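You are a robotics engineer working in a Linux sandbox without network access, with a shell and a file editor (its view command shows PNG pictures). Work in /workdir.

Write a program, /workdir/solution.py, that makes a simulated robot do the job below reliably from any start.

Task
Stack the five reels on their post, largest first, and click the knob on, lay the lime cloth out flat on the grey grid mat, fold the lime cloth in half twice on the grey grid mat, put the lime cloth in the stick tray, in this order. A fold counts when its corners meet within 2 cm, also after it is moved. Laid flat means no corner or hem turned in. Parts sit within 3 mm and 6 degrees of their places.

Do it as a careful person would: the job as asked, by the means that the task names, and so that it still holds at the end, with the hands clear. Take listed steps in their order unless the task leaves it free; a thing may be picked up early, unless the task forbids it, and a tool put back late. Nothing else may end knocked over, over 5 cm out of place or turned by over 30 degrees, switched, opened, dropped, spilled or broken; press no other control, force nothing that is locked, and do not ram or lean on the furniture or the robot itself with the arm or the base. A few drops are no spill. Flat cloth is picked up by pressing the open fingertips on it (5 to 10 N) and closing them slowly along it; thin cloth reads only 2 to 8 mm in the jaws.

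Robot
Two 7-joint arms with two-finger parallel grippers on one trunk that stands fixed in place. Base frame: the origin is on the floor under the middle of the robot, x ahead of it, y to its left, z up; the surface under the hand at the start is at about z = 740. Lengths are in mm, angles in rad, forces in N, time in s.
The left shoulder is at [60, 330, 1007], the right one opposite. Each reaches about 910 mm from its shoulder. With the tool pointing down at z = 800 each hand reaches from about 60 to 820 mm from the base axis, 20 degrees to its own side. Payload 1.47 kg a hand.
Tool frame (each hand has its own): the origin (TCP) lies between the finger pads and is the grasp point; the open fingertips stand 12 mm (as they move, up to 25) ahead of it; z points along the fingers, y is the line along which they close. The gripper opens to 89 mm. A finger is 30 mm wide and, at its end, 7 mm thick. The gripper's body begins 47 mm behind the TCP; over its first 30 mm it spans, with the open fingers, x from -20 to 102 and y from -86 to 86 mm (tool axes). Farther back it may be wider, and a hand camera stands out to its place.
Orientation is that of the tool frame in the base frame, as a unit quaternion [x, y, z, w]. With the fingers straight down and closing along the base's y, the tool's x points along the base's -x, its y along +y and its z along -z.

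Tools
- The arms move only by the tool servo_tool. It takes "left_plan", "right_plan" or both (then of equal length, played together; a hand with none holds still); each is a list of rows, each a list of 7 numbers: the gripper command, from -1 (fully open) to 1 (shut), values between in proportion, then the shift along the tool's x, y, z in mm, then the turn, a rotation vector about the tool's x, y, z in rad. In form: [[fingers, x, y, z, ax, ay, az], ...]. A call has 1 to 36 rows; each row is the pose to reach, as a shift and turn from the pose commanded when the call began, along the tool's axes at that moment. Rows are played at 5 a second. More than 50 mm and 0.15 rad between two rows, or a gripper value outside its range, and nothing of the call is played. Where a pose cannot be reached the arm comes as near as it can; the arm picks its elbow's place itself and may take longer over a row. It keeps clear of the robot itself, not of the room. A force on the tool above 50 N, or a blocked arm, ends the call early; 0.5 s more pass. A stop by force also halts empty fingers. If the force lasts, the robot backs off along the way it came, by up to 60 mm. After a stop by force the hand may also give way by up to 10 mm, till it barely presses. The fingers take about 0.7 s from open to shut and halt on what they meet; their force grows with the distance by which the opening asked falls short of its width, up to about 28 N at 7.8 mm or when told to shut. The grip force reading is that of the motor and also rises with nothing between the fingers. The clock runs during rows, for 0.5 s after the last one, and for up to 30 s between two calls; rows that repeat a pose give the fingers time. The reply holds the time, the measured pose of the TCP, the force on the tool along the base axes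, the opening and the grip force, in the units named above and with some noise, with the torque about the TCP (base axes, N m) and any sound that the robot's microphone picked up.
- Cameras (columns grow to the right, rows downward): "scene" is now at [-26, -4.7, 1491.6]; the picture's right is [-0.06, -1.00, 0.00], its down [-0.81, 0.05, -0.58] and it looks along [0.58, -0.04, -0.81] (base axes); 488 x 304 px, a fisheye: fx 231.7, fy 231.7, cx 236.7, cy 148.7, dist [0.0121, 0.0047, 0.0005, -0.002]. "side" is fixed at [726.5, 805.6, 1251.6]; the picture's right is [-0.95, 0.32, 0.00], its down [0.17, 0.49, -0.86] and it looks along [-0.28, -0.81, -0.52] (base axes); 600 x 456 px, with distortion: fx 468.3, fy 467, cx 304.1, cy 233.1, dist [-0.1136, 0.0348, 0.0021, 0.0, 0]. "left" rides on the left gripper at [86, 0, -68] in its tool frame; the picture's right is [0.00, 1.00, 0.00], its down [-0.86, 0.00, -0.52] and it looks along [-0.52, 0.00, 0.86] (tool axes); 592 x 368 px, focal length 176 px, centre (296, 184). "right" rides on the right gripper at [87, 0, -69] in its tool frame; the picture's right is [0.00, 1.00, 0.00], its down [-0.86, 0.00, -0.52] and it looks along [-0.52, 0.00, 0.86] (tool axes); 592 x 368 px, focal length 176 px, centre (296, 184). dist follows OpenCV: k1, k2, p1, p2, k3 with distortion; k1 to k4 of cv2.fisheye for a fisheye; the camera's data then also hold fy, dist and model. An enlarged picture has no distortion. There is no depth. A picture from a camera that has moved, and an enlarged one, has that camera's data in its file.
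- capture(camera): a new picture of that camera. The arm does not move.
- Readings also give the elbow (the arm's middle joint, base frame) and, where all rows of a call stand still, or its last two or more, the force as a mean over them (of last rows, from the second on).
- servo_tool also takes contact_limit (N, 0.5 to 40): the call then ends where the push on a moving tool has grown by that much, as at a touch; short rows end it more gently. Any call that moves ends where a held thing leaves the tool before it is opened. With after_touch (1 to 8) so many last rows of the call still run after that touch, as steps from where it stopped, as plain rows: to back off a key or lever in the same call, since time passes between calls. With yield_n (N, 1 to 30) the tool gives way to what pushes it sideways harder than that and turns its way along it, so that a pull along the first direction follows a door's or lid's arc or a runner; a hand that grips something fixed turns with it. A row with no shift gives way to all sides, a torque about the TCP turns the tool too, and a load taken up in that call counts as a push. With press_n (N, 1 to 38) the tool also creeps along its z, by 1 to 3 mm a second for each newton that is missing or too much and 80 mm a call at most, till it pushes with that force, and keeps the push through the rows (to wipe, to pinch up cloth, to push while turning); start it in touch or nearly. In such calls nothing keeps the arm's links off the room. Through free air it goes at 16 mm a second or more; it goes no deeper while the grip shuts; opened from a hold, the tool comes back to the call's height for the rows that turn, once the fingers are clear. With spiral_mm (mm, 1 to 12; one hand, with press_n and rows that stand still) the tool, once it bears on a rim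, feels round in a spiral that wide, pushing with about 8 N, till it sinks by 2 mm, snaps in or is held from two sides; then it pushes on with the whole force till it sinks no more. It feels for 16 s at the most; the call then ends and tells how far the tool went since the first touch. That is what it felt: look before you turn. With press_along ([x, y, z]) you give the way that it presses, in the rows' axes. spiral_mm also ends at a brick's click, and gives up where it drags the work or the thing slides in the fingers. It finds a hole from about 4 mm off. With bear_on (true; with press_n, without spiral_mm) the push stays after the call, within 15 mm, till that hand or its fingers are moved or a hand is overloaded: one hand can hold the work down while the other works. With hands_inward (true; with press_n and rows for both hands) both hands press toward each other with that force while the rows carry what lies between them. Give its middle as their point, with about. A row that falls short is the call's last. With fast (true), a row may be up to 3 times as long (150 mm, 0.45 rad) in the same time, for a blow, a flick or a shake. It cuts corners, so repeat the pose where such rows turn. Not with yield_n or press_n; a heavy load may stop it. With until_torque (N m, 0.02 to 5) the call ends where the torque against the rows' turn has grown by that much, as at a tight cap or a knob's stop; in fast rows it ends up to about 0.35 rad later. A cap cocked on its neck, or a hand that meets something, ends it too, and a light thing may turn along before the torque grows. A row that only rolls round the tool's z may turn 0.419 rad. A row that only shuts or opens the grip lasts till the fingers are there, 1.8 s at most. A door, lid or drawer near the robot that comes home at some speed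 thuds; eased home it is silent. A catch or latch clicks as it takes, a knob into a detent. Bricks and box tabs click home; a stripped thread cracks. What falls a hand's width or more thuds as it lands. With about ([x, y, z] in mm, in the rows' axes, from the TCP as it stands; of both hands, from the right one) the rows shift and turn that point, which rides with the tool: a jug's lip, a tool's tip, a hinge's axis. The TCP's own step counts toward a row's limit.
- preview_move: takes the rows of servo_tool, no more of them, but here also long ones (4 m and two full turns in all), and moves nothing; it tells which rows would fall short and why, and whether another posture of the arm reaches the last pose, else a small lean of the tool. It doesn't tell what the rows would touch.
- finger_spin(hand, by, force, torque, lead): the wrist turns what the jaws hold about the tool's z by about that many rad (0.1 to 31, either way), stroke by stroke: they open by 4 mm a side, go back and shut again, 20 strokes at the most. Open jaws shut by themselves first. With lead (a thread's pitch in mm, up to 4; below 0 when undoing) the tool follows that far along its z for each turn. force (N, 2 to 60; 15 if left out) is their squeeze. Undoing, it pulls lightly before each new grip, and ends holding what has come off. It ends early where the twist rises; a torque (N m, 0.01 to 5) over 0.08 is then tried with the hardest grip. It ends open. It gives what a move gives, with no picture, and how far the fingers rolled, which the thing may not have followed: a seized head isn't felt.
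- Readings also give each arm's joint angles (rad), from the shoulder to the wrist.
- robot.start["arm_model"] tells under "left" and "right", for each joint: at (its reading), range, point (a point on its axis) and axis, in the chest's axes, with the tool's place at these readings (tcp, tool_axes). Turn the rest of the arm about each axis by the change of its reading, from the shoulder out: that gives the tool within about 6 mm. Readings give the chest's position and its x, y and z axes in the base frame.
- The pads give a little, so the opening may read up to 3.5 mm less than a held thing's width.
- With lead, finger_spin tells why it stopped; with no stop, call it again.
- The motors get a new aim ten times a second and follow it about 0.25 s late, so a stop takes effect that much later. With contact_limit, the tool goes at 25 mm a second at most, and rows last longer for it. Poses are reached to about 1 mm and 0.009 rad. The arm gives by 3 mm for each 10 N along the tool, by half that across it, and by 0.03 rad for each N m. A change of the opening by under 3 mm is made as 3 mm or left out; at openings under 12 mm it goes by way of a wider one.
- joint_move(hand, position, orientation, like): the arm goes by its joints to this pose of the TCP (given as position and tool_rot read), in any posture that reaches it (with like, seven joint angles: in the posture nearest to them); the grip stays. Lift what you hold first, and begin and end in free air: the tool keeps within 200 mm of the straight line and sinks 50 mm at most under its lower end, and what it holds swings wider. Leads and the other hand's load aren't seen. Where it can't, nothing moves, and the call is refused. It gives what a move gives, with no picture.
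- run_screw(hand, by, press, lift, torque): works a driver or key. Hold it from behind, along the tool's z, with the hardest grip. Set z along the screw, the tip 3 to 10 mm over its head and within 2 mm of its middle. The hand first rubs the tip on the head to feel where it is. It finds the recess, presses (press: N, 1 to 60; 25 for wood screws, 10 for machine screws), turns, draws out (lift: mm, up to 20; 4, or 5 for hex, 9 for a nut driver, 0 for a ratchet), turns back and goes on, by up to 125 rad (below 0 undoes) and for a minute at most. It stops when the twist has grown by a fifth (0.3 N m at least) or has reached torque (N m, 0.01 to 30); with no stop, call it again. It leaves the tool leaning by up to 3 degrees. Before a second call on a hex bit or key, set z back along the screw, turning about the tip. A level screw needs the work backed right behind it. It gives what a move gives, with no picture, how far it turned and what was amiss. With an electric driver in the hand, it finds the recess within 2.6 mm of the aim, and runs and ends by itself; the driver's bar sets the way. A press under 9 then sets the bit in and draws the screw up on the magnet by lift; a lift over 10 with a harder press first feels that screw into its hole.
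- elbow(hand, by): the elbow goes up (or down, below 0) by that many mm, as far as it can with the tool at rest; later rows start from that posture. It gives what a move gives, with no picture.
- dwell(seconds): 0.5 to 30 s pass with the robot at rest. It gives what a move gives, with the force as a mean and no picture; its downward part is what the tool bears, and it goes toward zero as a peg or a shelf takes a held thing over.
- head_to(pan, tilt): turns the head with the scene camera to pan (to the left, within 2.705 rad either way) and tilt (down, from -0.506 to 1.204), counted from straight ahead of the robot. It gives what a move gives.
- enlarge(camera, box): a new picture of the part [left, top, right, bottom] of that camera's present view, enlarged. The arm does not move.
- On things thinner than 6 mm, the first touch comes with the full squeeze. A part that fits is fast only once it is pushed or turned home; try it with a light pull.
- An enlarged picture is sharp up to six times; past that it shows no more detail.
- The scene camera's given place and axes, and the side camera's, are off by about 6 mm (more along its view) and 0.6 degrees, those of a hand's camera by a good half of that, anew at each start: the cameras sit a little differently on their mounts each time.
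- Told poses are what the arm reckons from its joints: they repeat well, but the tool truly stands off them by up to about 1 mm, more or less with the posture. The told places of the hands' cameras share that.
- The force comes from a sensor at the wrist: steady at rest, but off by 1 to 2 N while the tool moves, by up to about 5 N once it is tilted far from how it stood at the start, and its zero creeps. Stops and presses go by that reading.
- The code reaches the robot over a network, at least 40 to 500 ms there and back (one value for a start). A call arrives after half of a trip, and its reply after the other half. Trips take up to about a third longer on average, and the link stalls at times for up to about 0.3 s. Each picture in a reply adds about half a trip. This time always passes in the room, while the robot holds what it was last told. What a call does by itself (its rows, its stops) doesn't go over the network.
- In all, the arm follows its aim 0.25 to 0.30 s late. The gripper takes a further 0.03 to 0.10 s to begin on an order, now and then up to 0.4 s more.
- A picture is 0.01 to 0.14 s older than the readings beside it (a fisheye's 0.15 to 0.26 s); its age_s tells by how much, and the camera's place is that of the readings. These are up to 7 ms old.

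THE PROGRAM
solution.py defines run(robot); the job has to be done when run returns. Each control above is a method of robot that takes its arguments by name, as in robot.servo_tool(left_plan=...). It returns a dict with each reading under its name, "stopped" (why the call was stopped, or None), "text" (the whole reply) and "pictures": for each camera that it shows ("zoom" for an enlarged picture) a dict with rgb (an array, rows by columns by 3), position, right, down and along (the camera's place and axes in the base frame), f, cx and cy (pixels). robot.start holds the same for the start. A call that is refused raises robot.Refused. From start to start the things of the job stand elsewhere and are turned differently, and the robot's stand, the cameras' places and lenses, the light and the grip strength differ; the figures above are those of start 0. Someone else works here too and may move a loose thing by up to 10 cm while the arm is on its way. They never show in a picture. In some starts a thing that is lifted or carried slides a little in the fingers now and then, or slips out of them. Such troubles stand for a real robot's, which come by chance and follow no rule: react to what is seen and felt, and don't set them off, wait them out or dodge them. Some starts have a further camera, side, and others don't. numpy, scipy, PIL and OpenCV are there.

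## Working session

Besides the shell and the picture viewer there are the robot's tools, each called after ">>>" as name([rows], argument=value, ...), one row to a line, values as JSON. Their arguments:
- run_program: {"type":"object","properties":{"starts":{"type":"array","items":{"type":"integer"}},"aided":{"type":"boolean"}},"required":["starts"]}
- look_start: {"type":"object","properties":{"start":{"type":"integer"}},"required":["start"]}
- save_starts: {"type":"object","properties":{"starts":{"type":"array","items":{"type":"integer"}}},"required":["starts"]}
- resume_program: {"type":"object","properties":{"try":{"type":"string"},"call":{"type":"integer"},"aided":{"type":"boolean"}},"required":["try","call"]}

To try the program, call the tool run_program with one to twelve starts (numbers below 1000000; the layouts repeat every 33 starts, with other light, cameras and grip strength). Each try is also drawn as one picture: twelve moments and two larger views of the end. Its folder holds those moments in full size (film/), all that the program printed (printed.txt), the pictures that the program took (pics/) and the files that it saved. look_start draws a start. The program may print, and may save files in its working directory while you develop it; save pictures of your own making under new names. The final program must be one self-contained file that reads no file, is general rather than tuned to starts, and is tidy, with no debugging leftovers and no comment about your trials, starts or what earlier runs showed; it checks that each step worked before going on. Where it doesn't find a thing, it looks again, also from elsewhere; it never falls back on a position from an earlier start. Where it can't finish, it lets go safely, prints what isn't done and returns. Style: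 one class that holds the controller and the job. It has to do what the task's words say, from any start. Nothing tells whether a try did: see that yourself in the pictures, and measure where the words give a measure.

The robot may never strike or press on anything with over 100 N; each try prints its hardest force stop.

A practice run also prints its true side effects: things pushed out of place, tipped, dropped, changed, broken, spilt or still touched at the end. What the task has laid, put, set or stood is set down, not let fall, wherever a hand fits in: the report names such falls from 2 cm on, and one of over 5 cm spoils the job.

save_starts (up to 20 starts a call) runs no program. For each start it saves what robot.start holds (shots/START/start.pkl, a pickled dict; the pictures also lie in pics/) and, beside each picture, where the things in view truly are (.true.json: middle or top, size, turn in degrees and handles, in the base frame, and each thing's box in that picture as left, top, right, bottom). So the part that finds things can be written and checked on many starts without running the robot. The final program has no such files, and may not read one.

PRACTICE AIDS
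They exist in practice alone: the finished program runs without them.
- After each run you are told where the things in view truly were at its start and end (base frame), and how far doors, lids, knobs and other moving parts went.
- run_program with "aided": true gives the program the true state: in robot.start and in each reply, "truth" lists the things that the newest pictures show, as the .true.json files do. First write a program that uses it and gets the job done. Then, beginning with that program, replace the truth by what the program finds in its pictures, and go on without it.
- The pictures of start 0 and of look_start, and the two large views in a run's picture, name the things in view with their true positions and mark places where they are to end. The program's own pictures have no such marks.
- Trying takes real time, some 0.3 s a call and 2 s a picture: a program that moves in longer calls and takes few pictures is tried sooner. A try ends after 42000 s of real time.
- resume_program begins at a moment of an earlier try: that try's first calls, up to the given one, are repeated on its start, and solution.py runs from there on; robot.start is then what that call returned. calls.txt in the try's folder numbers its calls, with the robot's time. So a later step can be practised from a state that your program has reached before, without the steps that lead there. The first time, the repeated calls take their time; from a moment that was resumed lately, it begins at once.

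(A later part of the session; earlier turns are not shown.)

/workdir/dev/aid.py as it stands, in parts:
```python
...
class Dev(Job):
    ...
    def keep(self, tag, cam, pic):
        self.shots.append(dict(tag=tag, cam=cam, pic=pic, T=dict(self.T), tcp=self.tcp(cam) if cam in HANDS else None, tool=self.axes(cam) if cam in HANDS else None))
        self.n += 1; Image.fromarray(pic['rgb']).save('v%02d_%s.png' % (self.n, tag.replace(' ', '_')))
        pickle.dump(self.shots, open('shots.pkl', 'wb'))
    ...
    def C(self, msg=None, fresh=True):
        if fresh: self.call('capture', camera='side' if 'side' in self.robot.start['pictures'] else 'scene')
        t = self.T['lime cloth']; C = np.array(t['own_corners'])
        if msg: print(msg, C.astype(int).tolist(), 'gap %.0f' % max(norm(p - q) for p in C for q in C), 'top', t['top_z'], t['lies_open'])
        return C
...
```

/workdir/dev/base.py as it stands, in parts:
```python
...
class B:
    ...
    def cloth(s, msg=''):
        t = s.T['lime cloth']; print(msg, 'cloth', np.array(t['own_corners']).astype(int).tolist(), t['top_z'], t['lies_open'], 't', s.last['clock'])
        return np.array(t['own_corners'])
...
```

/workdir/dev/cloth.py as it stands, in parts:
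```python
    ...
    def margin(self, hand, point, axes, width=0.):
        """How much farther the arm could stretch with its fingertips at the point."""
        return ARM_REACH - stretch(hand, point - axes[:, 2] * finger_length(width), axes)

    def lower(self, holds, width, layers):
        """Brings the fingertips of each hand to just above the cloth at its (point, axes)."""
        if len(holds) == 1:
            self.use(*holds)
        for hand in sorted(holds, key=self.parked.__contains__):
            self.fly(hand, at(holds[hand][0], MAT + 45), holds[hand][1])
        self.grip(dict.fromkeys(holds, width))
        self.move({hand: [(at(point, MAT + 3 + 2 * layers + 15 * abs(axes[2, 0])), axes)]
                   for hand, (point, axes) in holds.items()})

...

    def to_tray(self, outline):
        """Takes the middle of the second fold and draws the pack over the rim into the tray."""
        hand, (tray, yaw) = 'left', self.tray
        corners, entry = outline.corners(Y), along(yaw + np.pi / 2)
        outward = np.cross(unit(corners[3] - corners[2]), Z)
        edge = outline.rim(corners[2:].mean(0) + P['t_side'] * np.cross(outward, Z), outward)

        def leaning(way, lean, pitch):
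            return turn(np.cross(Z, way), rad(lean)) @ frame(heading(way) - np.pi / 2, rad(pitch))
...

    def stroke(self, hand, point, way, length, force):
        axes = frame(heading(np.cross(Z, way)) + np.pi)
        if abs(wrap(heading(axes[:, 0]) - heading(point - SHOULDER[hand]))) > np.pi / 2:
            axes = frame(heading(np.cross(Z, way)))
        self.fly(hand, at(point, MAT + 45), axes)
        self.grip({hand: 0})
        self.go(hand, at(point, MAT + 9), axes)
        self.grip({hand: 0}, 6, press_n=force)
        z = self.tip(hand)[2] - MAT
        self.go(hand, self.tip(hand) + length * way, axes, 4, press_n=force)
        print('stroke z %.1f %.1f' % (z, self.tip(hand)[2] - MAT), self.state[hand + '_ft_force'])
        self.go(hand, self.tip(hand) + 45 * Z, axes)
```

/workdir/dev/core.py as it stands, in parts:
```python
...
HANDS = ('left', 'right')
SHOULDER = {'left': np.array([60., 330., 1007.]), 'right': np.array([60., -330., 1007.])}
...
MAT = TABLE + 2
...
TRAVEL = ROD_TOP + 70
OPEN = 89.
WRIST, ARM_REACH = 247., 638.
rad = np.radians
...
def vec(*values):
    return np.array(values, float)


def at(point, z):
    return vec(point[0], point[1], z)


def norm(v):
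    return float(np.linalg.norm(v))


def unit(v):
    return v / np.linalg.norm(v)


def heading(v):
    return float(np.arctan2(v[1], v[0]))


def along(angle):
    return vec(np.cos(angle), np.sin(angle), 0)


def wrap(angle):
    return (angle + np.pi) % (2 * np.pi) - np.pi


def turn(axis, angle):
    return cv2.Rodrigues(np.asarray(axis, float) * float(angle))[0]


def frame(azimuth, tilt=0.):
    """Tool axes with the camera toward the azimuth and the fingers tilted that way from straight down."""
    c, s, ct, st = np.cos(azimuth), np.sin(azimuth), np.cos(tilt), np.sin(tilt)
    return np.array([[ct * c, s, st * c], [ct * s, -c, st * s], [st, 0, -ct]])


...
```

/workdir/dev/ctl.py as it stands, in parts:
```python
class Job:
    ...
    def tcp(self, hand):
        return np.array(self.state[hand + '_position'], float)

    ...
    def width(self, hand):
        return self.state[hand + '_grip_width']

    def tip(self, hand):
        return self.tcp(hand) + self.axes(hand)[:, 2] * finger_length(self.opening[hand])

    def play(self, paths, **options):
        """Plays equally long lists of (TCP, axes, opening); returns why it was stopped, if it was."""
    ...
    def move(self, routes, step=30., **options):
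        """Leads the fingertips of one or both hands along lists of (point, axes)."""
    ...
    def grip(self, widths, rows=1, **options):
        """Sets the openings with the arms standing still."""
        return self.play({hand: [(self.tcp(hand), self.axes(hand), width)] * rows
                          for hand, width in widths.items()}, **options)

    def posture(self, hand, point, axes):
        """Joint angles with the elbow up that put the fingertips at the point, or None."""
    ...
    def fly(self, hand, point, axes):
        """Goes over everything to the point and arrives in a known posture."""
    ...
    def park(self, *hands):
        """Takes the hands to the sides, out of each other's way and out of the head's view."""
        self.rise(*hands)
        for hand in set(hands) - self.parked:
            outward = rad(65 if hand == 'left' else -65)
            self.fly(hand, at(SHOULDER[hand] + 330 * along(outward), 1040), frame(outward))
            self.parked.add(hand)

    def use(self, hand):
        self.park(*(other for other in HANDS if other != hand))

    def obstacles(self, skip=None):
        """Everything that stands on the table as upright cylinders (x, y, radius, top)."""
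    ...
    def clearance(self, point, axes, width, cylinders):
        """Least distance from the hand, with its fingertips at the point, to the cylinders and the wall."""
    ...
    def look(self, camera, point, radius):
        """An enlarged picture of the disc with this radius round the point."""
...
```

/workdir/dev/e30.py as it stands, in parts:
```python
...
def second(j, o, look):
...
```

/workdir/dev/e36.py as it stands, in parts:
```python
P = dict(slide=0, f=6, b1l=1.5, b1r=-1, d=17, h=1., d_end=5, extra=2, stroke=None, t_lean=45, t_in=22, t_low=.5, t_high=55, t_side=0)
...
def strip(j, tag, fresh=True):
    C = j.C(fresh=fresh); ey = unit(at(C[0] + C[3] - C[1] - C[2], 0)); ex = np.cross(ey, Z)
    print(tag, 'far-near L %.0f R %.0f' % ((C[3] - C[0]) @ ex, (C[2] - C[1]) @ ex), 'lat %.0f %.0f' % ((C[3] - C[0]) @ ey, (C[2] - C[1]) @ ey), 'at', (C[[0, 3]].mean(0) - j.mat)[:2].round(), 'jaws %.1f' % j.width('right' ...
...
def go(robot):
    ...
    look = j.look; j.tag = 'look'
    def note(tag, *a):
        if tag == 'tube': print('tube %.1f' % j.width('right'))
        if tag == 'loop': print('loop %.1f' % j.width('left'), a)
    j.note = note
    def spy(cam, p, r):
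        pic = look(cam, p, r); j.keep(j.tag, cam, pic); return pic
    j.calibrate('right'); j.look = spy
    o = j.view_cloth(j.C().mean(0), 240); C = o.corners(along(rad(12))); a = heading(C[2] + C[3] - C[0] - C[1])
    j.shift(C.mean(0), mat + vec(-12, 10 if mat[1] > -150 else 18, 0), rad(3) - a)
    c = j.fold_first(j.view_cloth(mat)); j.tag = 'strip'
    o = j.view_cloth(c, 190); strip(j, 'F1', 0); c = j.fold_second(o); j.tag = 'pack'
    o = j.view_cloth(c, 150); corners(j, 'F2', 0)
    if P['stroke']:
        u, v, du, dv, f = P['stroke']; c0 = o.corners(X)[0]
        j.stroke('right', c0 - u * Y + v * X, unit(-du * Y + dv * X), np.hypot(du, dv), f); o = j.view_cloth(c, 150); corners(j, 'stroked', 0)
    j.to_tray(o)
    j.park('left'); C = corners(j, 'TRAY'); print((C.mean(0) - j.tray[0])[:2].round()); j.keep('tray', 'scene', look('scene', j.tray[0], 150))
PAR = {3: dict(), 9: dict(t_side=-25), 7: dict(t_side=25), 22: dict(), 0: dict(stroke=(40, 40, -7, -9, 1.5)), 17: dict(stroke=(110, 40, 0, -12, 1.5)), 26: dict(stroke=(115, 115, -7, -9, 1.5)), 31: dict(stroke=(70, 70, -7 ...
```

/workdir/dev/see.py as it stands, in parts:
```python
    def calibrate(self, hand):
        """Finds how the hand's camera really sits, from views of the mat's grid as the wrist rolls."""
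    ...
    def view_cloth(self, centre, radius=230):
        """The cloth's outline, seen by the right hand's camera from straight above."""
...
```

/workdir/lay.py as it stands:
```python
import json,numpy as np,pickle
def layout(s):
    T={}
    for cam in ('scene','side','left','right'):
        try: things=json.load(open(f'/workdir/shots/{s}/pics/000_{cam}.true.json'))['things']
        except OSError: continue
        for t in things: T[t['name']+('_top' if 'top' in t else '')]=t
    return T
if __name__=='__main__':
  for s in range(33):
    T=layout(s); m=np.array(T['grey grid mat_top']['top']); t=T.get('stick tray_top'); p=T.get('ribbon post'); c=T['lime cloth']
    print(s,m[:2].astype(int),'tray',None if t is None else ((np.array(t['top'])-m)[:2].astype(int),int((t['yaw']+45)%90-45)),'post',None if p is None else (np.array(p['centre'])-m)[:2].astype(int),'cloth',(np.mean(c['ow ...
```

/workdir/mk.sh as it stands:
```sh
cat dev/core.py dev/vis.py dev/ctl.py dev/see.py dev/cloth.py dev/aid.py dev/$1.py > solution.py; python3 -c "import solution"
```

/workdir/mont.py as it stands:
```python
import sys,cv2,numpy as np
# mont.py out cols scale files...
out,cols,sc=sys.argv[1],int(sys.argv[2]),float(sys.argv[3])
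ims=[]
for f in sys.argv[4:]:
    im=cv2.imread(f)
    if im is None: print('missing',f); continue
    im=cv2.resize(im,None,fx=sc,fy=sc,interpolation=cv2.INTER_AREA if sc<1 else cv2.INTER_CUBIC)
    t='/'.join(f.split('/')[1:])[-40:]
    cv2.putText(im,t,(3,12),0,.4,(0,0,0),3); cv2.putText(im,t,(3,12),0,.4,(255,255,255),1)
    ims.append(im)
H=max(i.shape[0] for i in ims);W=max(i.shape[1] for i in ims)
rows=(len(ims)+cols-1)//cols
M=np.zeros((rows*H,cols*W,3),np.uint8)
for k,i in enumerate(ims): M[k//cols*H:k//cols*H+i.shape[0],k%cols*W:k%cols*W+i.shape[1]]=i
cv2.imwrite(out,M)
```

```bash
cd /workdir && cp dev/cloth.py dev/cloth_v3.py && python - <<'E'
s=open('dev/cloth.py').read()
a=s.index("    def lower(self"); b=s.index("    def to_tray(self")
new='''    def tilted(self, hand, point, axes, width=0.):
        """The axes, leant toward the shoulder as far as the arm's length asks for."""
        hinge = np.cross(unit(at(point - SHOULDER[hand], 0)), Z)
        leant = [turn(hinge, angle) @ axes for angle in rad(np.arange(0, 51, 2))]
        return next((option for option in leant if self.margin(hand, point, option, width) > 5), leant[-1])

    def room(self, routes, width):
        """The least that is left of reach and of distance to things along these routes."""
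        cylinders = self.obstacles()
        return min(min(self.margin(hand, *pose, width), self.clearance(*pose, width, cylinders) - 8)
                   for hand, route in routes.items() for pose in route)

    def lower(self, holds, width):
        """Brings the fingertips of each hand to just above the cloth at its (point, axes)."""
        if len(holds) == 1:
            self.use(*holds)
        for hand in sorted(holds, key=self.parked.__contains__):
            self.fly(hand, at(holds[hand][0], MAT + 45), holds[hand][1])
        self.grip(dict.fromkeys(holds, width))
        self.move({hand: [(at(point, MAT + 5 + np.abs(axes[2, :2]) @ [15, width / 2 + 7]), axes)]
                   for hand, (point, axes) in holds.items()})

    def let_go(self, width, *hands):
        self.grip(dict.fromkeys(hands, width))
        self.move({hand: [(self.tip(hand) - 60 * self.axes(hand)[:, 2], self.axes(hand))] for hand in hands}, 15)

    def drag(self, routes):
        """Presses the fingertips on the cloth and leads them along the routes."""
        self.lower({hand: route[0] for hand, route in routes.items()}, DRAG_WIDTH)
        self.grip(dict.fromkeys(routes, DRAG_WIDTH), 4, press_n=3)
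        self.move({hand: [(at(point, self.tip(hand)[2]), axes) for point, axes in route[1:]]
                   for hand, route in routes.items()}, 12, press_n=3)
        self.let_go(DRAG_WIDTH, *routes)

    def shift(self, centre, goal, angle):
        """Moves and turns the open cloth with both hands far apart, so that it stays smooth."""
        options, shares = [], np.linspace(0, 1, 2 + int(abs(angle) / .15))
        for left, right in product(rad(np.arange(60, 181, 20)), rad(np.arange(-150, -29, 20))):
            across, routes = along(left) - along(right), {}
            for hand, side, sign in zip(HANDS, (left, right), (1, -1)):
                points = [at(centre + share * (goal - centre) + 110 * along(side + share * angle), MAT) for share in shares]
                routes[hand] = [(point, self.tilted(hand, point, frame(heading(sign * across) + share * angle), DRAG_WIDTH))
                                for point, share in zip(points, shares)]
            poses = [(hand, *pose) for hand, route in routes.items() for pose in route]
            if norm(across) > 1.2 and all(abs(self.roll(*pose)) < 2.6 for pose in poses):
                tilt = max(np.arccos(-axes[2, 2]) for _, _, axes in poses)
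                options.append((10 * min(self.room(routes, DRAG_WIDTH), 5) + 110 * norm(across) - 100 * tilt
                                + 10 * unit(across)[1], routes))
        self.drag(max(options, key=lambda option: option[0])[1])

    def roll(self, hand, point, axes):
        return wrap(np.arctan2(axes[0, 1], -axes[1, 1]) - heading(point - WRIST * axes[:, 2] - SHOULDER[hand]))

    def pinch(self, holds, width):
        """Gathers a ridge of flat cloth with each hand at its (point, axes)."""
        self.lower(holds, width)
        self.grip(dict.fromkeys(holds, width), 4, press_n=7)
        self.play({hand: [(self.tcp(hand), self.axes(hand), opening) for opening in (*np.linspace(width, 14, 5)[1:], 0, 0)]
                   for hand in holds}, press_n=7)

    def plan_folds(self, outline):
        """The holds at the middles of the side hems, the routes of the first fold and that of the second."""
        near_left, near_right, far_right, far_left = outline.corners(X)
        ahead = unit(far_left + far_right - near_left - near_right)
        left = np.cross(Z, ahead)
        points = {'left': outline.rim((near_left + far_left) / 2 + P['b1l'] * ahead, left) - 23 * left,
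                  'right': outline.rim((near_right + far_right) / 2 + P['b1r'] * ahead, -left) + 26 * left}
        grips = {'left': frame(heading(left)), 'right': frame(heading(-left))}
        pitch = next(angle for angle in rad(np.arange(0, 60, 2))
                     if self.margin('left', points['left'], turn(ahead, -angle) @ grips['left'], 40) > 5)
        grips['left'] = turn(ahead, -pitch) @ grips['left']
        steps = [(None, 60, 0), (None, 126, 12), (None, 161, 25), (206, 158, 25), (186, 144, 25), (126, 121, 25),
                 (86, 86, 25), (30, 28, 25), (0, 8, 25)]
        options = []
        for back in range(60, 166, 15):
            end = ((self.mat - outline.centre) @ ahead - back) * ahead + ((self.mat - outline.centre) @ left + 26) * left
            routes = {hand: [(at(point if run is None else point + end + run * ahead, MAT + height),
                              turn(left, -rad(lean)) @ grips[hand]) for run, height, lean in steps]
                      for hand, point in points.items()}
            start, finish = routes['left'][-1][0], routes['right'][-1][0] - P['extra'] * left + P['d_end'] * ahead
            swing, tilt = [], 0
            for angle in np.linspace(0, np.pi, 13)[1:]:
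                radial = np.cos(angle) * left + np.sin(angle) * ahead
                point = (start + finish) / 2 + np.cos(angle) * (start - finish) / 2 + P['minor'] * np.sin(angle) * ahead
                point[2] = MAT + np.interp(angle, [0, .6, 1.2, 2.2, 2.9, np.pi], [8, 44, 55, 55, 24, 12])
                lean = np.interp(angle, [0, .5, 1, np.pi], [-25, 0, 15, 25])
                axes = turn(radial, rad(lean)) @ frame(heading(radial), -pitch * max(0, 1 - angle))
                swing.append((point, self.tilted('left', point, axes)))
                tilt = max(tilt, np.arccos(min(1, axes[:, 2] @ swing[-1][1][:, 2])))
            room = min(self.room(routes, 18), self.room({'left': swing}, 18))
            options.append((10 * min(room, 4) - 100 * tilt - .05 * back, routes, swing, (back, np.degrees(pitch), np.degrees(tilt), room)))
        _, routes, swing, info = max(options, key=lambda option: option[0])
        print('plan', np.round(info))
        return {hand: (points[hand], grips[hand]) for hand in HANDS}, routes, swing

    def fold(self, outline):
        """Lays the hanging halves down toward the robot, then swings the fold's left end over the hems onto its right end."""
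        holds, routes, swing = self.plan_folds(outline)
        self.pinch(holds, 40)
        self.move(routes, 12)
        self.let_go(18, 'right')
        self.park('right')
        self.note('F1')
        self.move({'left': swing}, 12)
        self.let_go(18, 'left')
        return swing[-1][0] + 50 * Y + 65 * X

'''
s=s[:a]+new+s[b:s.index("\n    def stroke")]
open('dev/cloth.py','w').write(s)
c=open('dev/core.py').read().replace("OPEN = 89.\n","OPEN, DRAG_WIDTH = 89., 20.\n"); open('dev/core.py','w').write(c)
e=open('dev/e36.py').read()
a=e.index("    def note(tag")
e=e[:a]+'''    def note(tag, *a):
        if tag == 'F1': strip(j, tag); j.keep('F1', 'scene', look('scene', j.mat, 240))
        if tag == 'loop': print('loop %.1f' % j.width('left'), a)
    j.note = note
    def spy(cam, p, r):
        pic = look(cam, p, r); j.keep(j.tag, cam, pic); return pic
    j.calibrate('right'); j.look = spy
    o = j.view_cloth(j.C().mean(0), 240); C = o.corners(along(rad(12))); a = heading(C[2] + C[3] - C[0] - C[1])
    j.shift(C.mean(0), mat + vec(-15, 18, 0), -a)
    o = j.view_cloth(mat); C = o.corners(X); print('squared', (C.mean(0) - mat)[:2].round(), 'yaw %.1f' % np.degrees(heading(C[2] + C[3] - C[0] - C[1])), 'area', o.area, np.linalg.norm(C - np.roll(C, 1, 0), axis=1).round())
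    c = j.fold(o); j.tag = 'pack'
    o = j.view_cloth(c, 150); corners(j, 'F2', 0)
    j.to_tray(o)
    j.park('left'); C = corners(j, 'TRAY'); print((o.centre - mat)[:2].round(), (C.mean(0) - j.tray[0])[:2].round()); j.keep('tray', 'scene', look('scene', j.tray[0], 150))
P.update(extra=11, d_end=0, minor=90)
PAR = {}
'''
open('dev/e37.py','w').write(e)
E
sh mk.sh e37
cat > dev/offline.py <<'E'
import sys; sys.path.insert(0,'/workdir')
import pickle, numpy as np, solution as S
from lay import layout
class R: pass
def job(s):
    r=R(); r.start=pickle.load(open(f'/workdir/shots/{s}/start.pkl','rb')); j=S.Job(r); T=layout(s)
    j.mat=S.vec(*T['grey grid mat_top']['top']); t=T.get('stick tray_top'); j.tray=(S.vec(*t['top']),S.rad((t['yaw']+45)%90-45)); j.post=S.vec(*T['ribbon post']['centre']); j.stacked=5
    return j,T
class Square:
    def __init__(s,c): s.centre=c
    def corners(s,a): return s.centre+151*np.array([[-1,1,0],[-1,-1,0],[1,-1,0],[1,1,0]])
    def rim(s,p,o): return p
if __name__=='__main__':
  for s in range(33):
    j,T=job(s); print(s,j.mat[:2],end=' '); h,r,w=j.plan_folds(Square(j.mat+[-15,18,0]))
    j.opening['left']=0
    bad=[i for i,p in enumerate([h['left']]+r['left']+w) if j.posture('left',*p) is None]
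    if bad: print('   no posture',bad,[round(j.roll('left',*p),1) for p in [h['left']]+r['left']+w])
E
python dev/offline.py
```

```text
0 [635. -55.] plan [135.   0.   0.  13.]
   no posture [9] [np.float64(2.0), np.float64(2.0), np.float64(2.0), np.float64(2.1), np.float64(2.0), np.float64(2.0), np.float64(2.0), np.float64(2.1), np.float64(2.1), np.float64(2.2), np.float64(1.8), np.float64(1.5), np.float64(1.3), np.float64(1.1), np.float64(0.9), np.float64(0.7), np.float64(0.5), np.float64(0.3), np.float64(0.1), np.float64(-0.1), np.float64(-0.4), np.float64(-0.6)]
1 [ 635. -155.] plan [165.   0.  11.   6.]
   no posture [8, 9] [np.float64(2.1), np.float64(2.1), np.float64(2.2), np.float64(2.2), np.float64(2.1), np.float64(2.2), np.float64(2.2), np.float64(2.3), np.float64(2.3), np.float64(2.4), np.float64(2.0), np.float64(1.7), np.float64(1.5), np.float64(1.2), np.float64(1.0), np.float64(0.9), np.float64(0.7), np.float64(0.5), np.float64(0.3), np.float64(0.0), np.float64(-0.2), np.float64(-0.5)]
2 [ 635. -205.] plan [165.   0.  19.   7.]
   no posture [8, 9] [np.float64(2.2), np.float64(2.2), np.float64(2.2), np.float64(2.3), np.float64(2.2), np.float64(2.2), np.float64(2.3), np.float64(2.3), np.float64(2.4), np.float64(2.5), np.float64(2.1), np.float64(1.8), np.float64(1.5), np.float64(1.3), np.float64(1.1), np.float64(0.9), np.float64(0.7), np.float64(0.6), np.float64(0.4), np.float64(0.1), np.float64(-0.1), np.float64(-0.4)]
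3 [635. -55.] plan [135.   0.   0.  13.]
   no posture [9] [np.float64(2.0), np.float64(2.0), np.float64(2.0), np.float64(2.1), np.float64(2.0), np.float64(2.0), np.float64(2.0), np.float64(2.1), np.float64(2.1), np.float64(2.2), np.float64(1.8), np.float64(1.5), np.float64(1.3), np.float64(1.1), np.float64(0.9), np.float64(0.7), np.float64(0.5), np.float64(0.3), np.float64(0.1), np.float64(-0.1), np.float64(-0.4), np.float64(-0.6)]
4 [ 635. -155.] plan [120.   0.  17.   6.]
   no posture [9] [np.float64(2.1), np.float64(2.1), np.float64(2.2), np.float64(2.2), np.float64(2.1), np.float64(2.1), np.float64(2.2), np.float64(2.2), np.float64(2.3), np.float64(2.3), np.float64(2.0), np.float64(1.7), np.float64(1.4), np.float64(1.2), np.float64(1.0), np.float64(0.8), np.float64(0.7), np.float64(0.5), np.float64(0.3), np.float64(0.0), np.float64(-0.3), np.float64(-0.5)]
5 [635. -55.] plan [135.   0.   0.   7.]
   no posture [9] [np.float64(2.0), np.float64(2.0), np.float64(2.0), np.float64(2.1), np.float64(2.0), np.float64(2.0), np.float64(2.0), np.float64(2.1), np.float64(2.1), np.float64(2.2), np.float64(1.8), np.float64(1.5), np.float64(1.3), np.float64(1.1), np.float64(0.9), np.float64(0.7), np.float64(0.5), np.float64(0.3), np.float64(0.1), np.float64(-0.1), np.float64(-0.4), np.float64(-0.6)]
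6 [635. -55.] plan [105.   0.   4.   6.]
   no posture [9] [np.float64(2.0), np.float64(2.0), np.float64(2.0), np.float64(2.1), np.float64(2.0), np.float64(2.0), np.float64(2.0), np.float64(2.0), np.float64(2.1), np.float64(2.1), np.float64(1.8), np.float64(1.5), np.float64(1.3), np.float64(1.1), np.float64(0.9), np.float64(0.7), np.float64(0.5), np.float64(0.3), np.float64(0.1), np.float64(-0.2), np.float64(-0.4), np.float64(-0.6)]
7 [635. -55.] plan [105.   0.   4.   6.]
   no posture [9] [np.float64(2.0), np.float64(2.0), np.float64(2.0), np.float64(2.1), np.float64(2.0), np.float64(2.0), np.float64(2.0), np.float64(2.0), np.float64(2.1), np.float64(2.1), np.float64(1.8), np.float64(1.5), np.float64(1.3), np.float64(1.1), np.float64(0.9), np.float64(0.7), np.float64(0.5), np.float64(0.3), np.float64(0.1), np.float64(-0.2), np.float64(-0.4), np.float64(-0.6)]
8 [635. -55.] plan [75.  0.  8.  5.]
9 [ 685. -105.] plan [165.   0.  10.   6.]
   no posture [9] [np.float64(2.0), np.float64(2.0), np.float64(2.0), np.float64(2.1), np.float64(2.0), np.float64(2.0), np.float64(2.1), np.float64(2.1), np.float64(2.2), np.float64(2.2), np.float64(1.9), np.float64(1.6), np.float64(1.3), np.float64(1.1), np.float64(0.9), np.float64(0.8), np.float64(0.6), np.float64(0.4), np.float64(0.2), np.float64(-0.1), np.float64(-0.3), np.float64(-0.6)]
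10 [635. -55.] plan [60.  0. 11. -9.]
11 [635. -55.] plan [135.   0.   0.  13.]
   no posture [9] [np.float64(2.0), np.float64(2.0), np.float64(2.0), np.float64(2.1), np.float64(2.0), np.float64(2.0), np.float64(2.0), np.float64(2.1), np.float64(2.1), np.float64(2.2), np.float64(1.8), np.float64(1.5), np.float64(1.3), np.float64(1.1), np.float64(0.9), np.float64(0.7), np.float64(0.5), np.float64(0.3), np.float64(0.1), np.float64(-0.1), np.float64(-0.4), np.float64(-0.6)]
12 [635. -55.] plan [135.   0.   0.  13.]
   no posture [9] [np.float64(2.0), np.float64(2.0), np.float64(2.0), np.float64(2.1), np.float64(2.0), np.float64(2.0), np.float64(2.0), np.float64(2.1), np.float64(2.1), np.float64(2.2), np.float64(1.8), np.float64(1.5), np.float64(1.3), np.float64(1.1), np.float64(0.9), np.float64(0.7), np.float64(0.5), np.float64(0.3), np.float64(0.1), np.float64(-0.1), np.float64(-0.4), np.float64(-0.6)]
13 [ 685. -155.] plan [165.   0.  17.   5.]
   no posture [9] [np.float64(2.1), np.float64(2.1), np.float64(2.1), np.float64(2.2), np.float64(2.1), np.float64(2.1), np.float64(2.2), np.float64(2.2), np.float64(2.3), np.float64(2.3), np.float64(1.9), np.float64(1.6), np.float64(1.4), np.float64(1.2), np.float64(1.0), np.float64(0.8), np.float64(0.6), np.float64(0.5), np.float64(0.3), np.float64(0.0), np.float64(-0.3), np.float64(-0.5)]
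14 [685. -55.] plan [165.   0.   2.   8.]
   no posture [9] [np.float64(1.9), np.float64(1.9), np.float64(2.0), np.float64(2.0), np.float64(2.0), np.float64(2.0), np.float64(2.0), np.float64(2.1), np.float64(2.1), np.float64(2.1), np.float64(1.8), np.float64(1.5), np.float64(1.3), np.float64(1.1), np.float64(0.9), np.float64(0.7), np.float64(0.5), np.float64(0.3), np.float64(0.1), np.float64(-0.2), np.float64(-0.4), np.float64(-0.6)]
15 [ 635. -205.] plan [150.   0.  21. -17.]
   no posture [8, 9] [np.float64(2.2), np.float64(2.2), np.float64(2.2), np.float64(2.3), np.float64(2.2), np.float64(2.2), np.float64(2.3), np.float64(2.3), np.float64(2.4), np.float64(2.4), np.float64(2.1), np.float64(1.7), np.float64(1.5), np.float64(1.3), np.float64(1.1), np.float64(0.9), np.float64(0.7), np.float64(0.5), np.float64(0.4), np.float64(0.1), np.float64(-0.1), np.float64(-0.4)]
16 [ 685. -105.] plan [165.   0.  10.   6.]
   no posture [9] [np.float64(2.0), np.float64(2.0), np.float64(2.0), np.float64(2.1), np.float64(2.0), np.float64(2.0), np.float64(2.1), np.float64(2.1), np.float64(2.2), np.float64(2.2), np.float64(1.9), np.float64(1.6), np.float64(1.3), np.float64(1.1), np.float64(0.9), np.float64(0.8), np.float64(0.6), np.float64(0.4), np.float64(0.2), np.float64(-0.1), np.float64(-0.3), np.float64(-0.6)]
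17 [ 685. -205.] plan [165.   8.  26.   5.]
   no posture [9] [np.float64(2.1), np.float64(2.1), np.float64(2.1), np.float64(2.2), np.float64(2.1), np.float64(2.1), np.float64(2.2), np.float64(2.2), np.float64(2.3), np.float64(2.3), np.float64(2.0), np.float64(1.7), np.float64(1.5), np.float64(1.3), np.float64(1.1), np.float64(0.9), np.float64(0.7), np.float64(0.5), np.float64(0.4), np.float64(0.1), np.float64(-0.1), np.float64(-0.4)]
18 [ 685. -255.] plan [150.  18.  40. -15.]
19 [ 635. -205.] plan [165.   0.  19.   7.]
   no posture [8, 9] [np.float64(2.2), np.float64(2.2), np.float64(2.2), np.float64(2.3), np.float64(2.2), np.float64(2.2), np.float64(2.3), np.float64(2.3), np.float64(2.4), np.float64(2.5), np.float64(2.1), np.float64(1.8), np.float64(1.5), np.float64(1.3), np.float64(1.1), np.float64(0.9), np.float64(0.7), np.float64(0.6), np.float64(0.4), np.float64(0.1), np.float64(-0.1), np.float64(-0.4)]
20 [ 635. -105.] plan [60.  0. 17.  4.]
21 [635. -55.] plan [135.   0.   0.  13.]
   no posture [9] [np.float64(2.0), np.float64(2.0), np.float64(2.0), np.float64(2.1), np.float64(2.0), np.float64(2.0), np.float64(2.0), np.float64(2.1), np.float64(2.1), np.float64(2.2), np.float64(1.8), np.float64(1.5), np.float64(1.3), np.float64(1.1), np.float64(0.9), np.float64(0.7), np.float64(0.5), np.float64(0.3), np.float64(0.1), np.float64(-0.1), np.float64(-0.4), np.float64(-0.6)]
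22 [ 685. -255.] plan [165.  18.  38.   5.]
   no posture [9] [np.float64(2.1), np.float64(2.1), np.float64(2.1), np.float64(2.2), np.float64(2.1), np.float64(2.1), np.float64(2.2), np.float64(2.2), np.float64(2.3), np.float64(2.3), np.float64(2.0), np.float64(1.7), np.float64(1.5), np.float64(1.3), np.float64(1.1), np.float64(0.9), np.float64(0.7), np.float64(0.6), np.float64(0.5), np.float64(0.3), np.float64(0.1), np.float64(-0.3)]
23 [ 635. -155.] plan [165.   0.  11.   6.]
   no posture [8, 9] [np.float64(2.1), np.float64(2.1), np.float64(2.2), np.float64(2.2), np.float64(2.1), np.float64(2.2), np.float64(2.2), np.float64(2.3), np.float64(2.3), np.float64(2.4), np.float64(2.0), np.float64(1.7), np.float64(1.5), np.float64(1.2), np.float64(1.0), np.float64(0.9), np.float64(0.7), np.float64(0.5), np.float64(0.3), np.float64(0.0), np.float64(-0.2), np.float64(-0.5)]
24 [635. -55.] plan [135.   0.   0.  13.]
   no posture [9] [np.float64(2.0), np.float64(2.0), np.float64(2.0), np.float64(2.1), np.float64(2.0), np.float64(2.0), np.float64(2.0), np.float64(2.1), np.float64(2.1), np.float64(2.2), np.float64(1.8), np.float64(1.5), np.float64(1.3), np.float64(1.1), np.float64(0.9), np.float64(0.7), np.float64(0.5), np.float64(0.3), np.float64(0.1), np.float64(-0.1), np.float64(-0.4), np.float64(-0.6)]
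25 [ 685. -105.] plan [120.   0.  17.   5.]
26 [ 635. -205.] plan [165.   0.  19.   7.]
   no posture [8, 9] [np.float64(2.2), np.float64(2.2), np.float64(2.2), np.float64(2.3), np.float64(2.2), np.float64(2.2), np.float64(2.3), np.float64(2.3), np.float64(2.4), np.float64(2.5), np.float64(2.1), np.float64(1.8), np.float64(1.5), np.float64(1.3), np.float64(1.1), np.float64(0.9), np.float64(0.7), np.float64(0.6), np.float64(0.4), np.float64(0.1), np.float64(-0.1), np.float64(-0.4)]
27 [ 635. -205.] plan [90.  0. 30.  4.]
28 [ 635. -255.] plan [165.   2.  28.   4.]
   no posture [8, 9] [np.float64(2.2), np.float64(2.2), np.float64(2.3), np.float64(2.3), np.float64(2.3), np.float64(2.3), np.float64(2.3), np.float64(2.4), np.float64(2.5), np.float64(2.5), np.float64(2.1), np.float64(1.8), np.float64(1.6), np.float64(1.3), np.float64(1.1), np.float64(1.0), np.float64(0.8), np.float64(0.6), np.float64(0.5), np.float64(0.3), np.float64(0.0), np.float64(-0.3)]
29 [ 635. -205.] plan [150.   0.  21.   5.]
   no posture [8, 9] [np.float64(2.2), np.float64(2.2), np.float64(2.2), np.float64(2.3), np.float64(2.2), np.float64(2.2), np.float64(2.3), np.float64(2.3), np.float64(2.4), np.float64(2.4), np.float64(2.1), np.float64(1.7), np.float64(1.5), np.float64(1.3), np.float64(1.1), np.float64(0.9), np.float64(0.7), np.float64(0.5), np.float64(0.4), np.float64(0.1), np.float64(-0.1), np.float64(-0.4)]
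30 [ 635. -155.] plan [165.   0.  11.   6.]
   no posture [8, 9] [np.float64(2.1), np.float64(2.1), np.float64(2.2), np.float64(2.2), np.float64(2.1), np.float64(2.2), np.float64(2.2), np.float64(2.3), np.float64(2.3), np.float64(2.4), np.float64(2.0), np.float64(1.7), np.float64(1.5), np.float64(1.2), np.float64(1.0), np.float64(0.9), np.float64(0.7), np.float64(0.5), np.float64(0.3), np.float64(0.0), np.float64(-0.2), np.float64(-0.5)]
31 [ 685. -205.] plan [165.   8.  26.   5.]
   no posture [9] [np.float64(2.1), np.float64(2.1), np.float64(2.1), np.float64(2.2), np.float64(2.1), np.float64(2.1), np.float64(2.2), np.float64(2.2), np.float64(2.3), np.float64(2.3), np.float64(2.0), np.float64(1.7), np.float64(1.5), np.float64(1.3), np.float64(1.1), np.float64(0.9), np.float64(0.7), np.float64(0.5), np.float64(0.4), np.float64(0.1), np.float64(-0.1), np.float64(-0.4)]
32 [ 635. -255.] plan [150.   2.  32.   4.]
   no posture [8, 9] [np.float64(2.2), np.float64(2.2), np.float64(2.3), np.float64(2.3), np.float64(2.2), np.float64(2.3), np.float64(2.3), np.float64(2.4), np.float64(2.4), np.float64(2.5), np.float64(2.1), np.float64(1.8), np.float64(1.5), np.float64(1.3), np.float64(1.1), np.float64(0.9), np.float64(0.8), np.float64(0.6), np.float64(0.5), np.float64(0.3), np.float64(0.0), np.float64(-0.3)]
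```

```bash
cd /workdir; python - <<'E'
s=open('dev/cloth.py').read()
s=s.replace("(86, 86, 25), (30, 28, 25), (0, 8, 25)]","(86, 86, 25), (30, 28, 20), (0, 8, 18)]").replace("[-25, 0, 15, 25])","[-18, 0, 15, 25])")
open('dev/cloth.py','w').write(s)
E
sh mk.sh e37
```

```text
(no output)
```

>>> run_program(starts=[3,9,2,31,22], aided=true)

```text
start 3: the program ran to its end; ended at 148 s after 78 calls; force stops 0; side effects: none; picture: runs/053_start3/film.png
truly, at the start (base frame, mm): ribbon post middle [318.0, 161.0, 794.0], turned -91.0 degrees; purple satin reel middle [535.0, -385.0, 748.0], turned 10.0 degrees; orange satin reel middle [374.0, -50.0, 748.0], turned -8.0 degrees; red satin reel middle [377.0, -178.0, 748.0], turned 31.0 degrees; teal satin reel middle [489.0, 247.0, 748.0], turned -4.0 degrees; pink satin reel middle [544.0, -313.0, 748.0], turned 133.0 degrees; post knob middle [877.0, -278.0, 750.0], turned -115.0 degrees; lime cloth middle [628.0, -20.0, 742.0], its own corners [[460.0, 125.0, 743.0], [483.0, -177.0, 743.0], [786.0, -159.0, 743.0], [763.0, 142.0, 745.0]], 100% lying open; grey grid mat top [635.0, -55.0, 742.0], turned 90.0 degrees; stick tray top [666.0, 278.0, 744.0], turned -92.0 degrees; stick tray middle [666.0, 278.0, 752.0], turned -92.0 degrees
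truly, at the end (base frame, mm): ribbon post middle [318.0, 161.0, 794.0], turned -91.0 degrees; purple satin reel middle [535.0, -385.0, 748.0], turned 10.0 degrees; orange satin reel middle [374.0, -50.0, 748.0], turned -8.0 degrees; red satin reel middle [377.0, -178.0, 748.0], turned 31.0 degrees; teal satin reel middle [489.0, 247.0, 748.0], turned -4.0 degrees; pink satin reel middle [544.0, -313.0, 748.0], turned 133.0 degrees; post knob middle [877.0, -278.0, 750.0], turned -115.0 degrees; lime cloth middle [664.0, 277.0, 747.0], its own corners [[741.0, 197.0, 747.0], [729.0, 204.0, 745.0], [728.0, 203.0, 745.0], [727.0, 196.0, 746.0]], 27% lying open; grey grid mat top [635.0, -55.0, 742.0], turned 90.0 degrees; stick tray top [666.0, 278.0, 744.0], turned -92.0 degrees; brown shipping carton right bottom flap middle [412.0, 785.0, 745.0], turned to -0.0 degrees (shut 90.0, open 0.0); red tape gun middle [466.0, 594.0, 769.0], turned 10.0 degrees; brown shipping carton back bottom flap middle [408.0, 820.0, 752.0], turned to 0.0 degrees (shut 90.0, open 0.0)
truly, parts that move: brown shipping carton right bottom flap turns from 90 (shut) to 0 (open) degrees: -0 at the start, -0 to -0 on the way, -0 at the end; brown shipping carton back bottom flap turns from 90 (shut) to 0 (open) degrees: 0 at the start, 0 to 0 on the way, 0 at the end; brown shipping carton right top flap turns from 90 (shut) to 0 (open) degrees: -0 at the start, -0 to -0 on the way, -0 at the end
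None
squared [-16.  26.] yaw -3.0 area 88245.0 [300. 269. 302. 302.]
plan [120.   0.   0.   8.]
F1 far-near L -6 R -1 lat -2 0 at [  4. 191.] jaws 18.0
F2 long 0 14 24 hemward -1 -1 5 GAP 25 jaws 18.0 18.0
loop 2.8 (0,)
TRAY long 1 8 7 hemward -1 -2 12 GAP 14 jaws 22.0 18.0
[-63. -55.] [ 65. -78.]

start 9: the program ran to its end; ended at 166 s after 78 calls; force stops 0; side effects: none; picture: runs/053_start9/film.png
truly, at the start (base frame, mm): ribbon post middle [397.0, 255.0, 794.0], turned -34.0 degrees; purple satin reel middle [553.0, -371.0, 748.0], turned 69.0 degrees; orange satin reel middle [419.0, 4.0, 748.0], turned 179.0 degrees; red satin reel middle [310.0, -262.0, 748.0], turned -68.0 degrees; teal satin reel middle [595.0, 181.0, 748.0], turned -41.0 degrees; pink satin reel middle [894.0, -367.0, 748.0], turned 137.0 degrees; post knob middle [711.0, -328.0, 750.0], turned -4.0 degrees; lime cloth middle [724.0, -100.0, 742.0], its own corners [[547.0, 34.0, 743.0], [590.0, -266.0, 743.0], [891.0, -228.0, 741.0], [848.0, 71.0, 745.0]], 100% lying open; grey grid mat top [685.0, -105.0, 742.0], turned 90.0 degrees; stick tray top [765.0, 238.0, 744.0], turned -95.0 degrees; stick tray middle [765.0, 238.0, 752.0], turned -95.0 degrees; yellow painting t-shirt middle [640.0, -719.0, 765.0], its own corners (two of the hem, then the upper outer ends) [[630.0, -742.0, 741.0], [624.0, -719.0, 793.0], [590.0, -803.0, 741.0], [600.0, -623.0, 741.0]], the middle of its top edge [767.0, -780.0, 747.0], 21% lying open; red tape gun middle [516.0, 544.0, 769.0], turned 10.0 degrees; shipping label middle [752.0, 525.0, 815.0], turned -90.0 degrees
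truly, at the end (base frame, mm): ribbon post middle [397.0, 255.0, 794.0], turned -34.0 degrees; purple satin reel middle [553.0, -371.0, 748.0], turned 69.0 degrees; orange satin reel middle [419.0, 4.0, 748.0], turned 179.0 degrees; red satin reel middle [310.0, -262.0, 748.0], turned -68.0 degrees; teal satin reel middle [595.0, 181.0, 748.0], turned -41.0 degrees; pink satin reel middle [894.0, -367.0, 748.0], turned 137.0 degrees; post knob middle [711.0, -328.0, 750.0], turned -4.0 degrees; lime cloth middle [771.0, 234.0, 747.0], its own corners [[846.0, 146.0, 745.0], [856.0, 180.0, 745.0], [825.0, 158.0, 745.0], [837.0, 157.0, 745.0]], 28% lying open; grey grid mat top [685.0, -105.0, 742.0], turned 90.0 degrees; stick tray top [765.0, 238.0, 744.0], turned -95.0 degrees; brown shipping carton right bottom flap middle [462.0, 735.0, 745.0], turned to -0.0 degrees (shut 90.0, open 0.0); brown shipping carton back bottom flap middle [458.0, 770.0, 752.0], turned to 0.0 degrees (shut 90.0, open 0.0)
truly, parts that move: brown shipping carton right bottom flap turns from 90 (shut) to 0 (open) degrees: -0 at the start, -0 to -0 on the way, -0 at the end; brown shipping carton back bottom flap turns from 90 (shut) to 0 (open) degrees: 0 at the start, 0 to 0 on the way, 0 at the end; brown shipping carton right top flap turns from 90 (shut) to 0 (open) degrees: -0 at the start, -0 to -0 on the way, -0 at the end
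None
squared [-10.  18.] yaw -0.3 area 88194.0 [303. 300. 281. 303.]
plan [165.   0.  10.   6.]
F1 far-near L -4 R -31 lat -21 -18 at [-40. 188.] jaws 17.8
F2 long 22 20 45 hemward -30 -18 -13 GAP 47 jaws 17.8 17.8
loop 10.8 (0,)
TRAY long 22 23 34 hemward -31 -19 -10 GAP 38 jaws 21.7 17.8
[-98. -63.] [ 76. -78.]

start 2: the program ran to its end; ended at 167 s after 78 calls; force stops 0; side effects: none; picture: runs/053_start2/film.png
truly, at the start (base frame, mm): ribbon post middle [384.0, -170.0, 794.0], turned -32.0 degrees; purple satin reel middle [307.0, -349.0, 748.0], turned 108.0 degrees; orange satin reel middle [490.0, 60.0, 748.0], turned -114.0 degrees; red satin reel middle [589.0, -554.0, 748.0], turned -48.0 degrees; teal satin reel middle [443.0, 199.0, 748.0], turned 90.0 degrees; pink satin reel middle [457.0, -470.0, 748.0], turned -68.0 degrees; post knob middle [522.0, -535.0, 750.0], turned -54.0 degrees; lime cloth middle [649.0, -202.0, 742.0], its own corners [[432.0, -159.0, 743.0], [601.0, -410.0, 741.0], [856.0, -245.0, 741.0], [687.0, 5.0, 744.0]], 100% lying open; grey grid mat top [635.0, -205.0, 742.0], turned 90.0 degrees; stick tray top [724.0, 145.0, 744.0], turned -87.0 degrees; stick tray middle [724.0, 145.0, 752.0], turned -87.0 degrees; red tape gun middle [466.0, 444.0, 769.0], turned 10.0 degrees; shipping label middle [702.0, 425.0, 815.0], turned -90.0 degrees
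truly, at the end (base frame, mm): ribbon post middle [384.0, -170.0, 794.0], turned -32.0 degrees; purple satin reel middle [307.0, -349.0, 748.0], turned 108.0 degrees; orange satin reel middle [490.0, 60.0, 748.0], turned -114.0 degrees; red satin reel middle [589.0, -554.0, 748.0], turned -48.0 degrees; teal satin reel middle [443.0, 199.0, 748.0], turned 90.0 degrees; pink satin reel middle [457.0, -470.0, 748.0], turned -68.0 degrees; post knob middle [522.0, -535.0, 750.0], turned -54.0 degrees; lime cloth middle [717.0, 139.0, 747.0], its own corners [[803.0, 68.0, 746.0], [787.0, 72.0, 745.0], [787.0, 69.0, 745.0], [786.0, 67.0, 746.0]], 27% lying open; grey grid mat top [635.0, -205.0, 742.0], turned 90.0 degrees; stick tray top [724.0, 145.0, 744.0], turned -87.0 degrees; brown shipping carton back bottom flap middle [408.0, 670.0, 752.0], turned to 0.0 degrees (shut 90.0, open 0.0); brown shipping carton right bottom flap middle [412.0, 635.0, 745.0], turned to -0.0 degrees (shut 90.0, open 0.0); brown shipping carton back wall middle [502.0, 670.0, 752.0], turned to 178.0 degrees (shut 90.0, open 0.0)
truly, parts that move: brown shipping carton back bottom flap turns from 90 (shut) to 0 (open) degrees: 0 at the start, 0 to 0 on the way, 0 at the end; brown shipping carton right bottom flap turns from 90 (shut) to 0 (open) degrees: -0 at the start, -0 to -0 on the way, -0 at the end; brown shipping carton back wall turns from 90 (shut) to 0 (open) degrees: 178 at the start, 178 to 178 on the way, 178 at the end; brown shipping carton front bottom flap turns from 90 (shut) to 0 (open) degrees: 0 at the start, 0 to 0 on the way, 0 at the end; brown shipping carton left bottom flap turns from 90 (shut) to 0 (open) degrees: 0 at the start, 0 to 0 on the way, 0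 at the end; brown shipping carton right top flap turns from 90 (shut) to 0 (open) degrees: -0 at the start, -0 to -0 on the way, -0 at the end; brown shipping carton back top flap turns from 90 (shut) to 0 (open) degrees: 0 at the start, 0 to 0 on the way, 0 at the end
None
squared [-15.  20.] yaw 0.6 area 88994.0 [303. 300. 300. 302.]
plan [165.   0.  19.   5.]
F1 far-near L -4 R -0 lat -4 -3 at [-42. 182.] jaws 17.9
F2 long 4 8 14 hemward 0 -2 9 GAP 17 jaws 17.9 17.9
loop 2.4 (0,)
TRAY long 3 5 4 hemward 0 -1 16 GAP 17 jaws 21.6 17.9
[-106.  -59.] [ 67. -76.]

start 31: the program ran to its end; ended at 165 s after 78 calls; force stops 0; side effects: none; picture: runs/053_start31/film.png
truly, at the start (base frame, mm): ribbon post middle [545.0, 182.0, 794.0], turned 145.0 degrees; purple satin reel middle [739.0, -493.0, 748.0], turned 63.0 degrees; orange satin reel middle [403.0, 109.0, 748.0], turned -113.0 degrees; red satin reel middle [575.0, -569.0, 748.0], turned -120.0 degrees; teal satin reel middle [537.0, 75.0, 748.0], turned -162.0 degrees; pink satin reel middle [432.0, -204.0, 748.0], turned -16.0 degrees; post knob middle [442.0, -432.0, 750.0], turned 39.0 degrees; lime cloth middle [716.0, -242.0, 742.0], its own corners [[541.0, -105.0, 743.0], [579.0, -405.0, 741.0], [881.0, -373.0, 743.0], [843.0, -73.0, 745.0]], 100% lying open; grey grid mat top [685.0, -205.0, 742.0], turned 90.0 degrees; stick tray top [775.0, 133.0, 744.0], turned -86.0 degrees; red tape gun middle [516.0, 444.0, 769.0], turned 10.0 degrees
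truly, at the end (base frame, mm): ribbon post middle [545.0, 182.0, 794.0], turned 145.0 degrees; purple satin reel middle [739.0, -493.0, 748.0], turned 63.0 degrees; orange satin reel middle [403.0, 109.0, 748.0], turned -113.0 degrees; red satin reel middle [575.0, -569.0, 748.0], turned -120.0 degrees; teal satin reel middle [537.0, 75.0, 748.0], turned -162.0 degrees; pink satin reel middle [432.0, -204.0, 748.0], turned -16.0 degrees; post knob middle [442.0, -432.0, 750.0], turned 39.0 degrees; lime cloth middle [768.0, 129.0, 747.0], its own corners [[853.0, 57.0, 747.0], [836.0, 60.0, 745.0], [835.0, 58.0, 745.0], [837.0, 55.0, 746.0]], 27% lying open; grey grid mat top [685.0, -205.0, 742.0], turned 90.0 degrees; stick tray top [775.0, 133.0, 744.0], turned -86.0 degrees; brown shipping carton back bottom flap middle [458.0, 670.0, 752.0], turned to 0.0 degrees (shut 90.0, open 0.0); brown shipping carton right bottom flap middle [462.0, 635.0, 745.0], turned to -0.0 degrees (shut 90.0, open 0.0)
truly, parts that move: brown shipping carton back bottom flap turns from 90 (shut) to 0 (open) degrees: 0 at the start, 0 to 0 on the way, 0 at the end; brown shipping carton right bottom flap turns from 90 (shut) to 0 (open) degrees: -0 at the start, -0 to -0 on the way, -0 at the end; brown shipping carton right top flap turns from 90 (shut) to 0 (open) degrees: -0 at the start, -0 to -0 on the way, -0 at the end
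None
squared [-15.  18.] yaw 0.7 area 88721.0 [304. 301. 300. 303.]
plan [165.   6.  26.   3.]
F1 far-near L -5 R -0 lat -6 -2 at [-42. 182.] jaws 17.9
F2 long 3 13 15 hemward -1 1 11 GAP 19 jaws 17.9 17.9
loop 2.9 (0,)
  SHORT servo_tool left hand out of reach, approached as far as the arm can: row 27 (row 27: the arm is stretched; shor
TRAY long 2 5 3 hemward -1 1 17 GAP 18 jaws 21.6 17.9
[-112.  -65.] [ 65. -76.]

start 22: the program ran to its end; ended at 150 s after 78 calls; force stops 0; side effects: none; picture: runs/053_start22/film.png
truly, at the start (base frame, mm): ribbon post middle [395.0, -245.0, 794.0], turned 93.0 degrees; purple satin reel middle [550.0, -499.0, 748.0], turned -56.0 degrees; orange satin reel middle [385.0, -111.0, 748.0], turned -160.0 degrees; red satin reel middle [405.0, -333.0, 748.0], turned -122.0 degrees; teal satin reel middle [381.0, 47.0, 748.0], turned -11.0 degrees; pink satin reel middle [481.0, -330.0, 748.0], turned -99.0 degrees; post knob middle [720.0, -520.0, 750.0], turned 20.0 degrees; lime cloth middle [691.0, -236.0, 742.0], its own corners [[540.0, -74.0, 743.0], [530.0, -376.0, 743.0], [833.0, -392.0, 743.0], [843.0, -90.0, 745.0]], 100% lying open; grey grid mat top [685.0, -255.0, 742.0], turned 90.0 degrees; stick tray top [773.0, 78.0, 744.0], turned -95.0 degrees; stick tray middle [773.0, 78.0, 752.0], turned -95.0 degrees
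truly, at the end (base frame, mm): ribbon post middle [395.0, -245.0, 794.0], turned 93.0 degrees; purple satin reel middle [550.0, -499.0, 748.0], turned -56.0 degrees; orange satin reel middle [385.0, -111.0, 748.0], turned -160.0 degrees; red satin reel middle [405.0, -333.0, 748.0], turned -122.0 degrees; teal satin reel middle [381.0, 47.0, 748.0], turned -11.0 degrees; pink satin reel middle [465.0, -321.0, 748.0], turned -77.0 degrees; post knob middle [720.0, -520.0, 750.0], turned 20.0 degrees; lime cloth middle [768.0, 74.0, 747.0], its own corners [[846.0, -6.0, 746.0], [827.0, -1.0, 745.0], [826.0, -2.0, 745.0], [837.0, -6.0, 745.0]], 28% lying open; grey grid mat top [685.0, -255.0, 742.0], turned 90.0 degrees; stick tray top [773.0, 78.0, 744.0], turned -95.0 degrees; brown shipping carton back bottom flap middle [458.0, 620.0, 752.0], turned to 0.0 degrees (shut 90.0, open 0.0); brown shipping carton right bottom flap middle [462.0, 585.0, 745.0], turned to -0.0 degrees (shut 90.0, open 0.0); brown shipping carton front bottom flap middle [458.0, 790.0, 742.0], turned to 0.0 degrees (shut 90.0, open 0.0)
truly, parts that move: brown shipping carton back bottom flap turns from 90 (shut) to 0 (open) degrees: 0 at the start, 0 to 0 on the way, 0 at the end; brown shipping carton right bottom flap turns from 90 (shut) to 0 (open) degrees: -0 at the start, -0 to -0 on the way, -0 at the end; brown shipping carton front bottom flap turns from 90 (shut) to 0 (open) degrees: 0 at the start, 0 to 0 on the way, 0 at the end; brown shipping carton left bottom flap turns from 90 (shut) to 0 (open) degrees: 0 at the start, 0 to 0 on the way, 0 at the end; brown shipping carton right top flap turns from 90 (shut) to 0 (open) degrees: -0 at the start, -0 to -0 on the way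, -0 at the end
None
squared [-15.  19.] yaw -0.2 area 88977.0 [303. 301. 302. 302.]
plan [165.  20.  37.   6.]
F1 far-near L -3 R -1 lat -5 -2 at [-38. 182.] jaws 18.0
F2 long 3 18 21 hemward -1 9 9 GAP 23 jaws 18.0 18.0
loop 3.3 (0,)
TRAY long 1 5 5 hemward -1 10 19 GAP 20 jaws 21.9 18.0
[-113.  -67.] [ 61. -82.]
```

```bash
cd /workdir; python mont.py pics/m.png 3 1 runs/053_start3/v02*.png runs/053_start9/v02*.png runs/053_start2/v04*.png runs/053_start22/v04*.png runs/053_start2/v05*.png runs/053_start2/v03*.png
```

```text
(no output)
```

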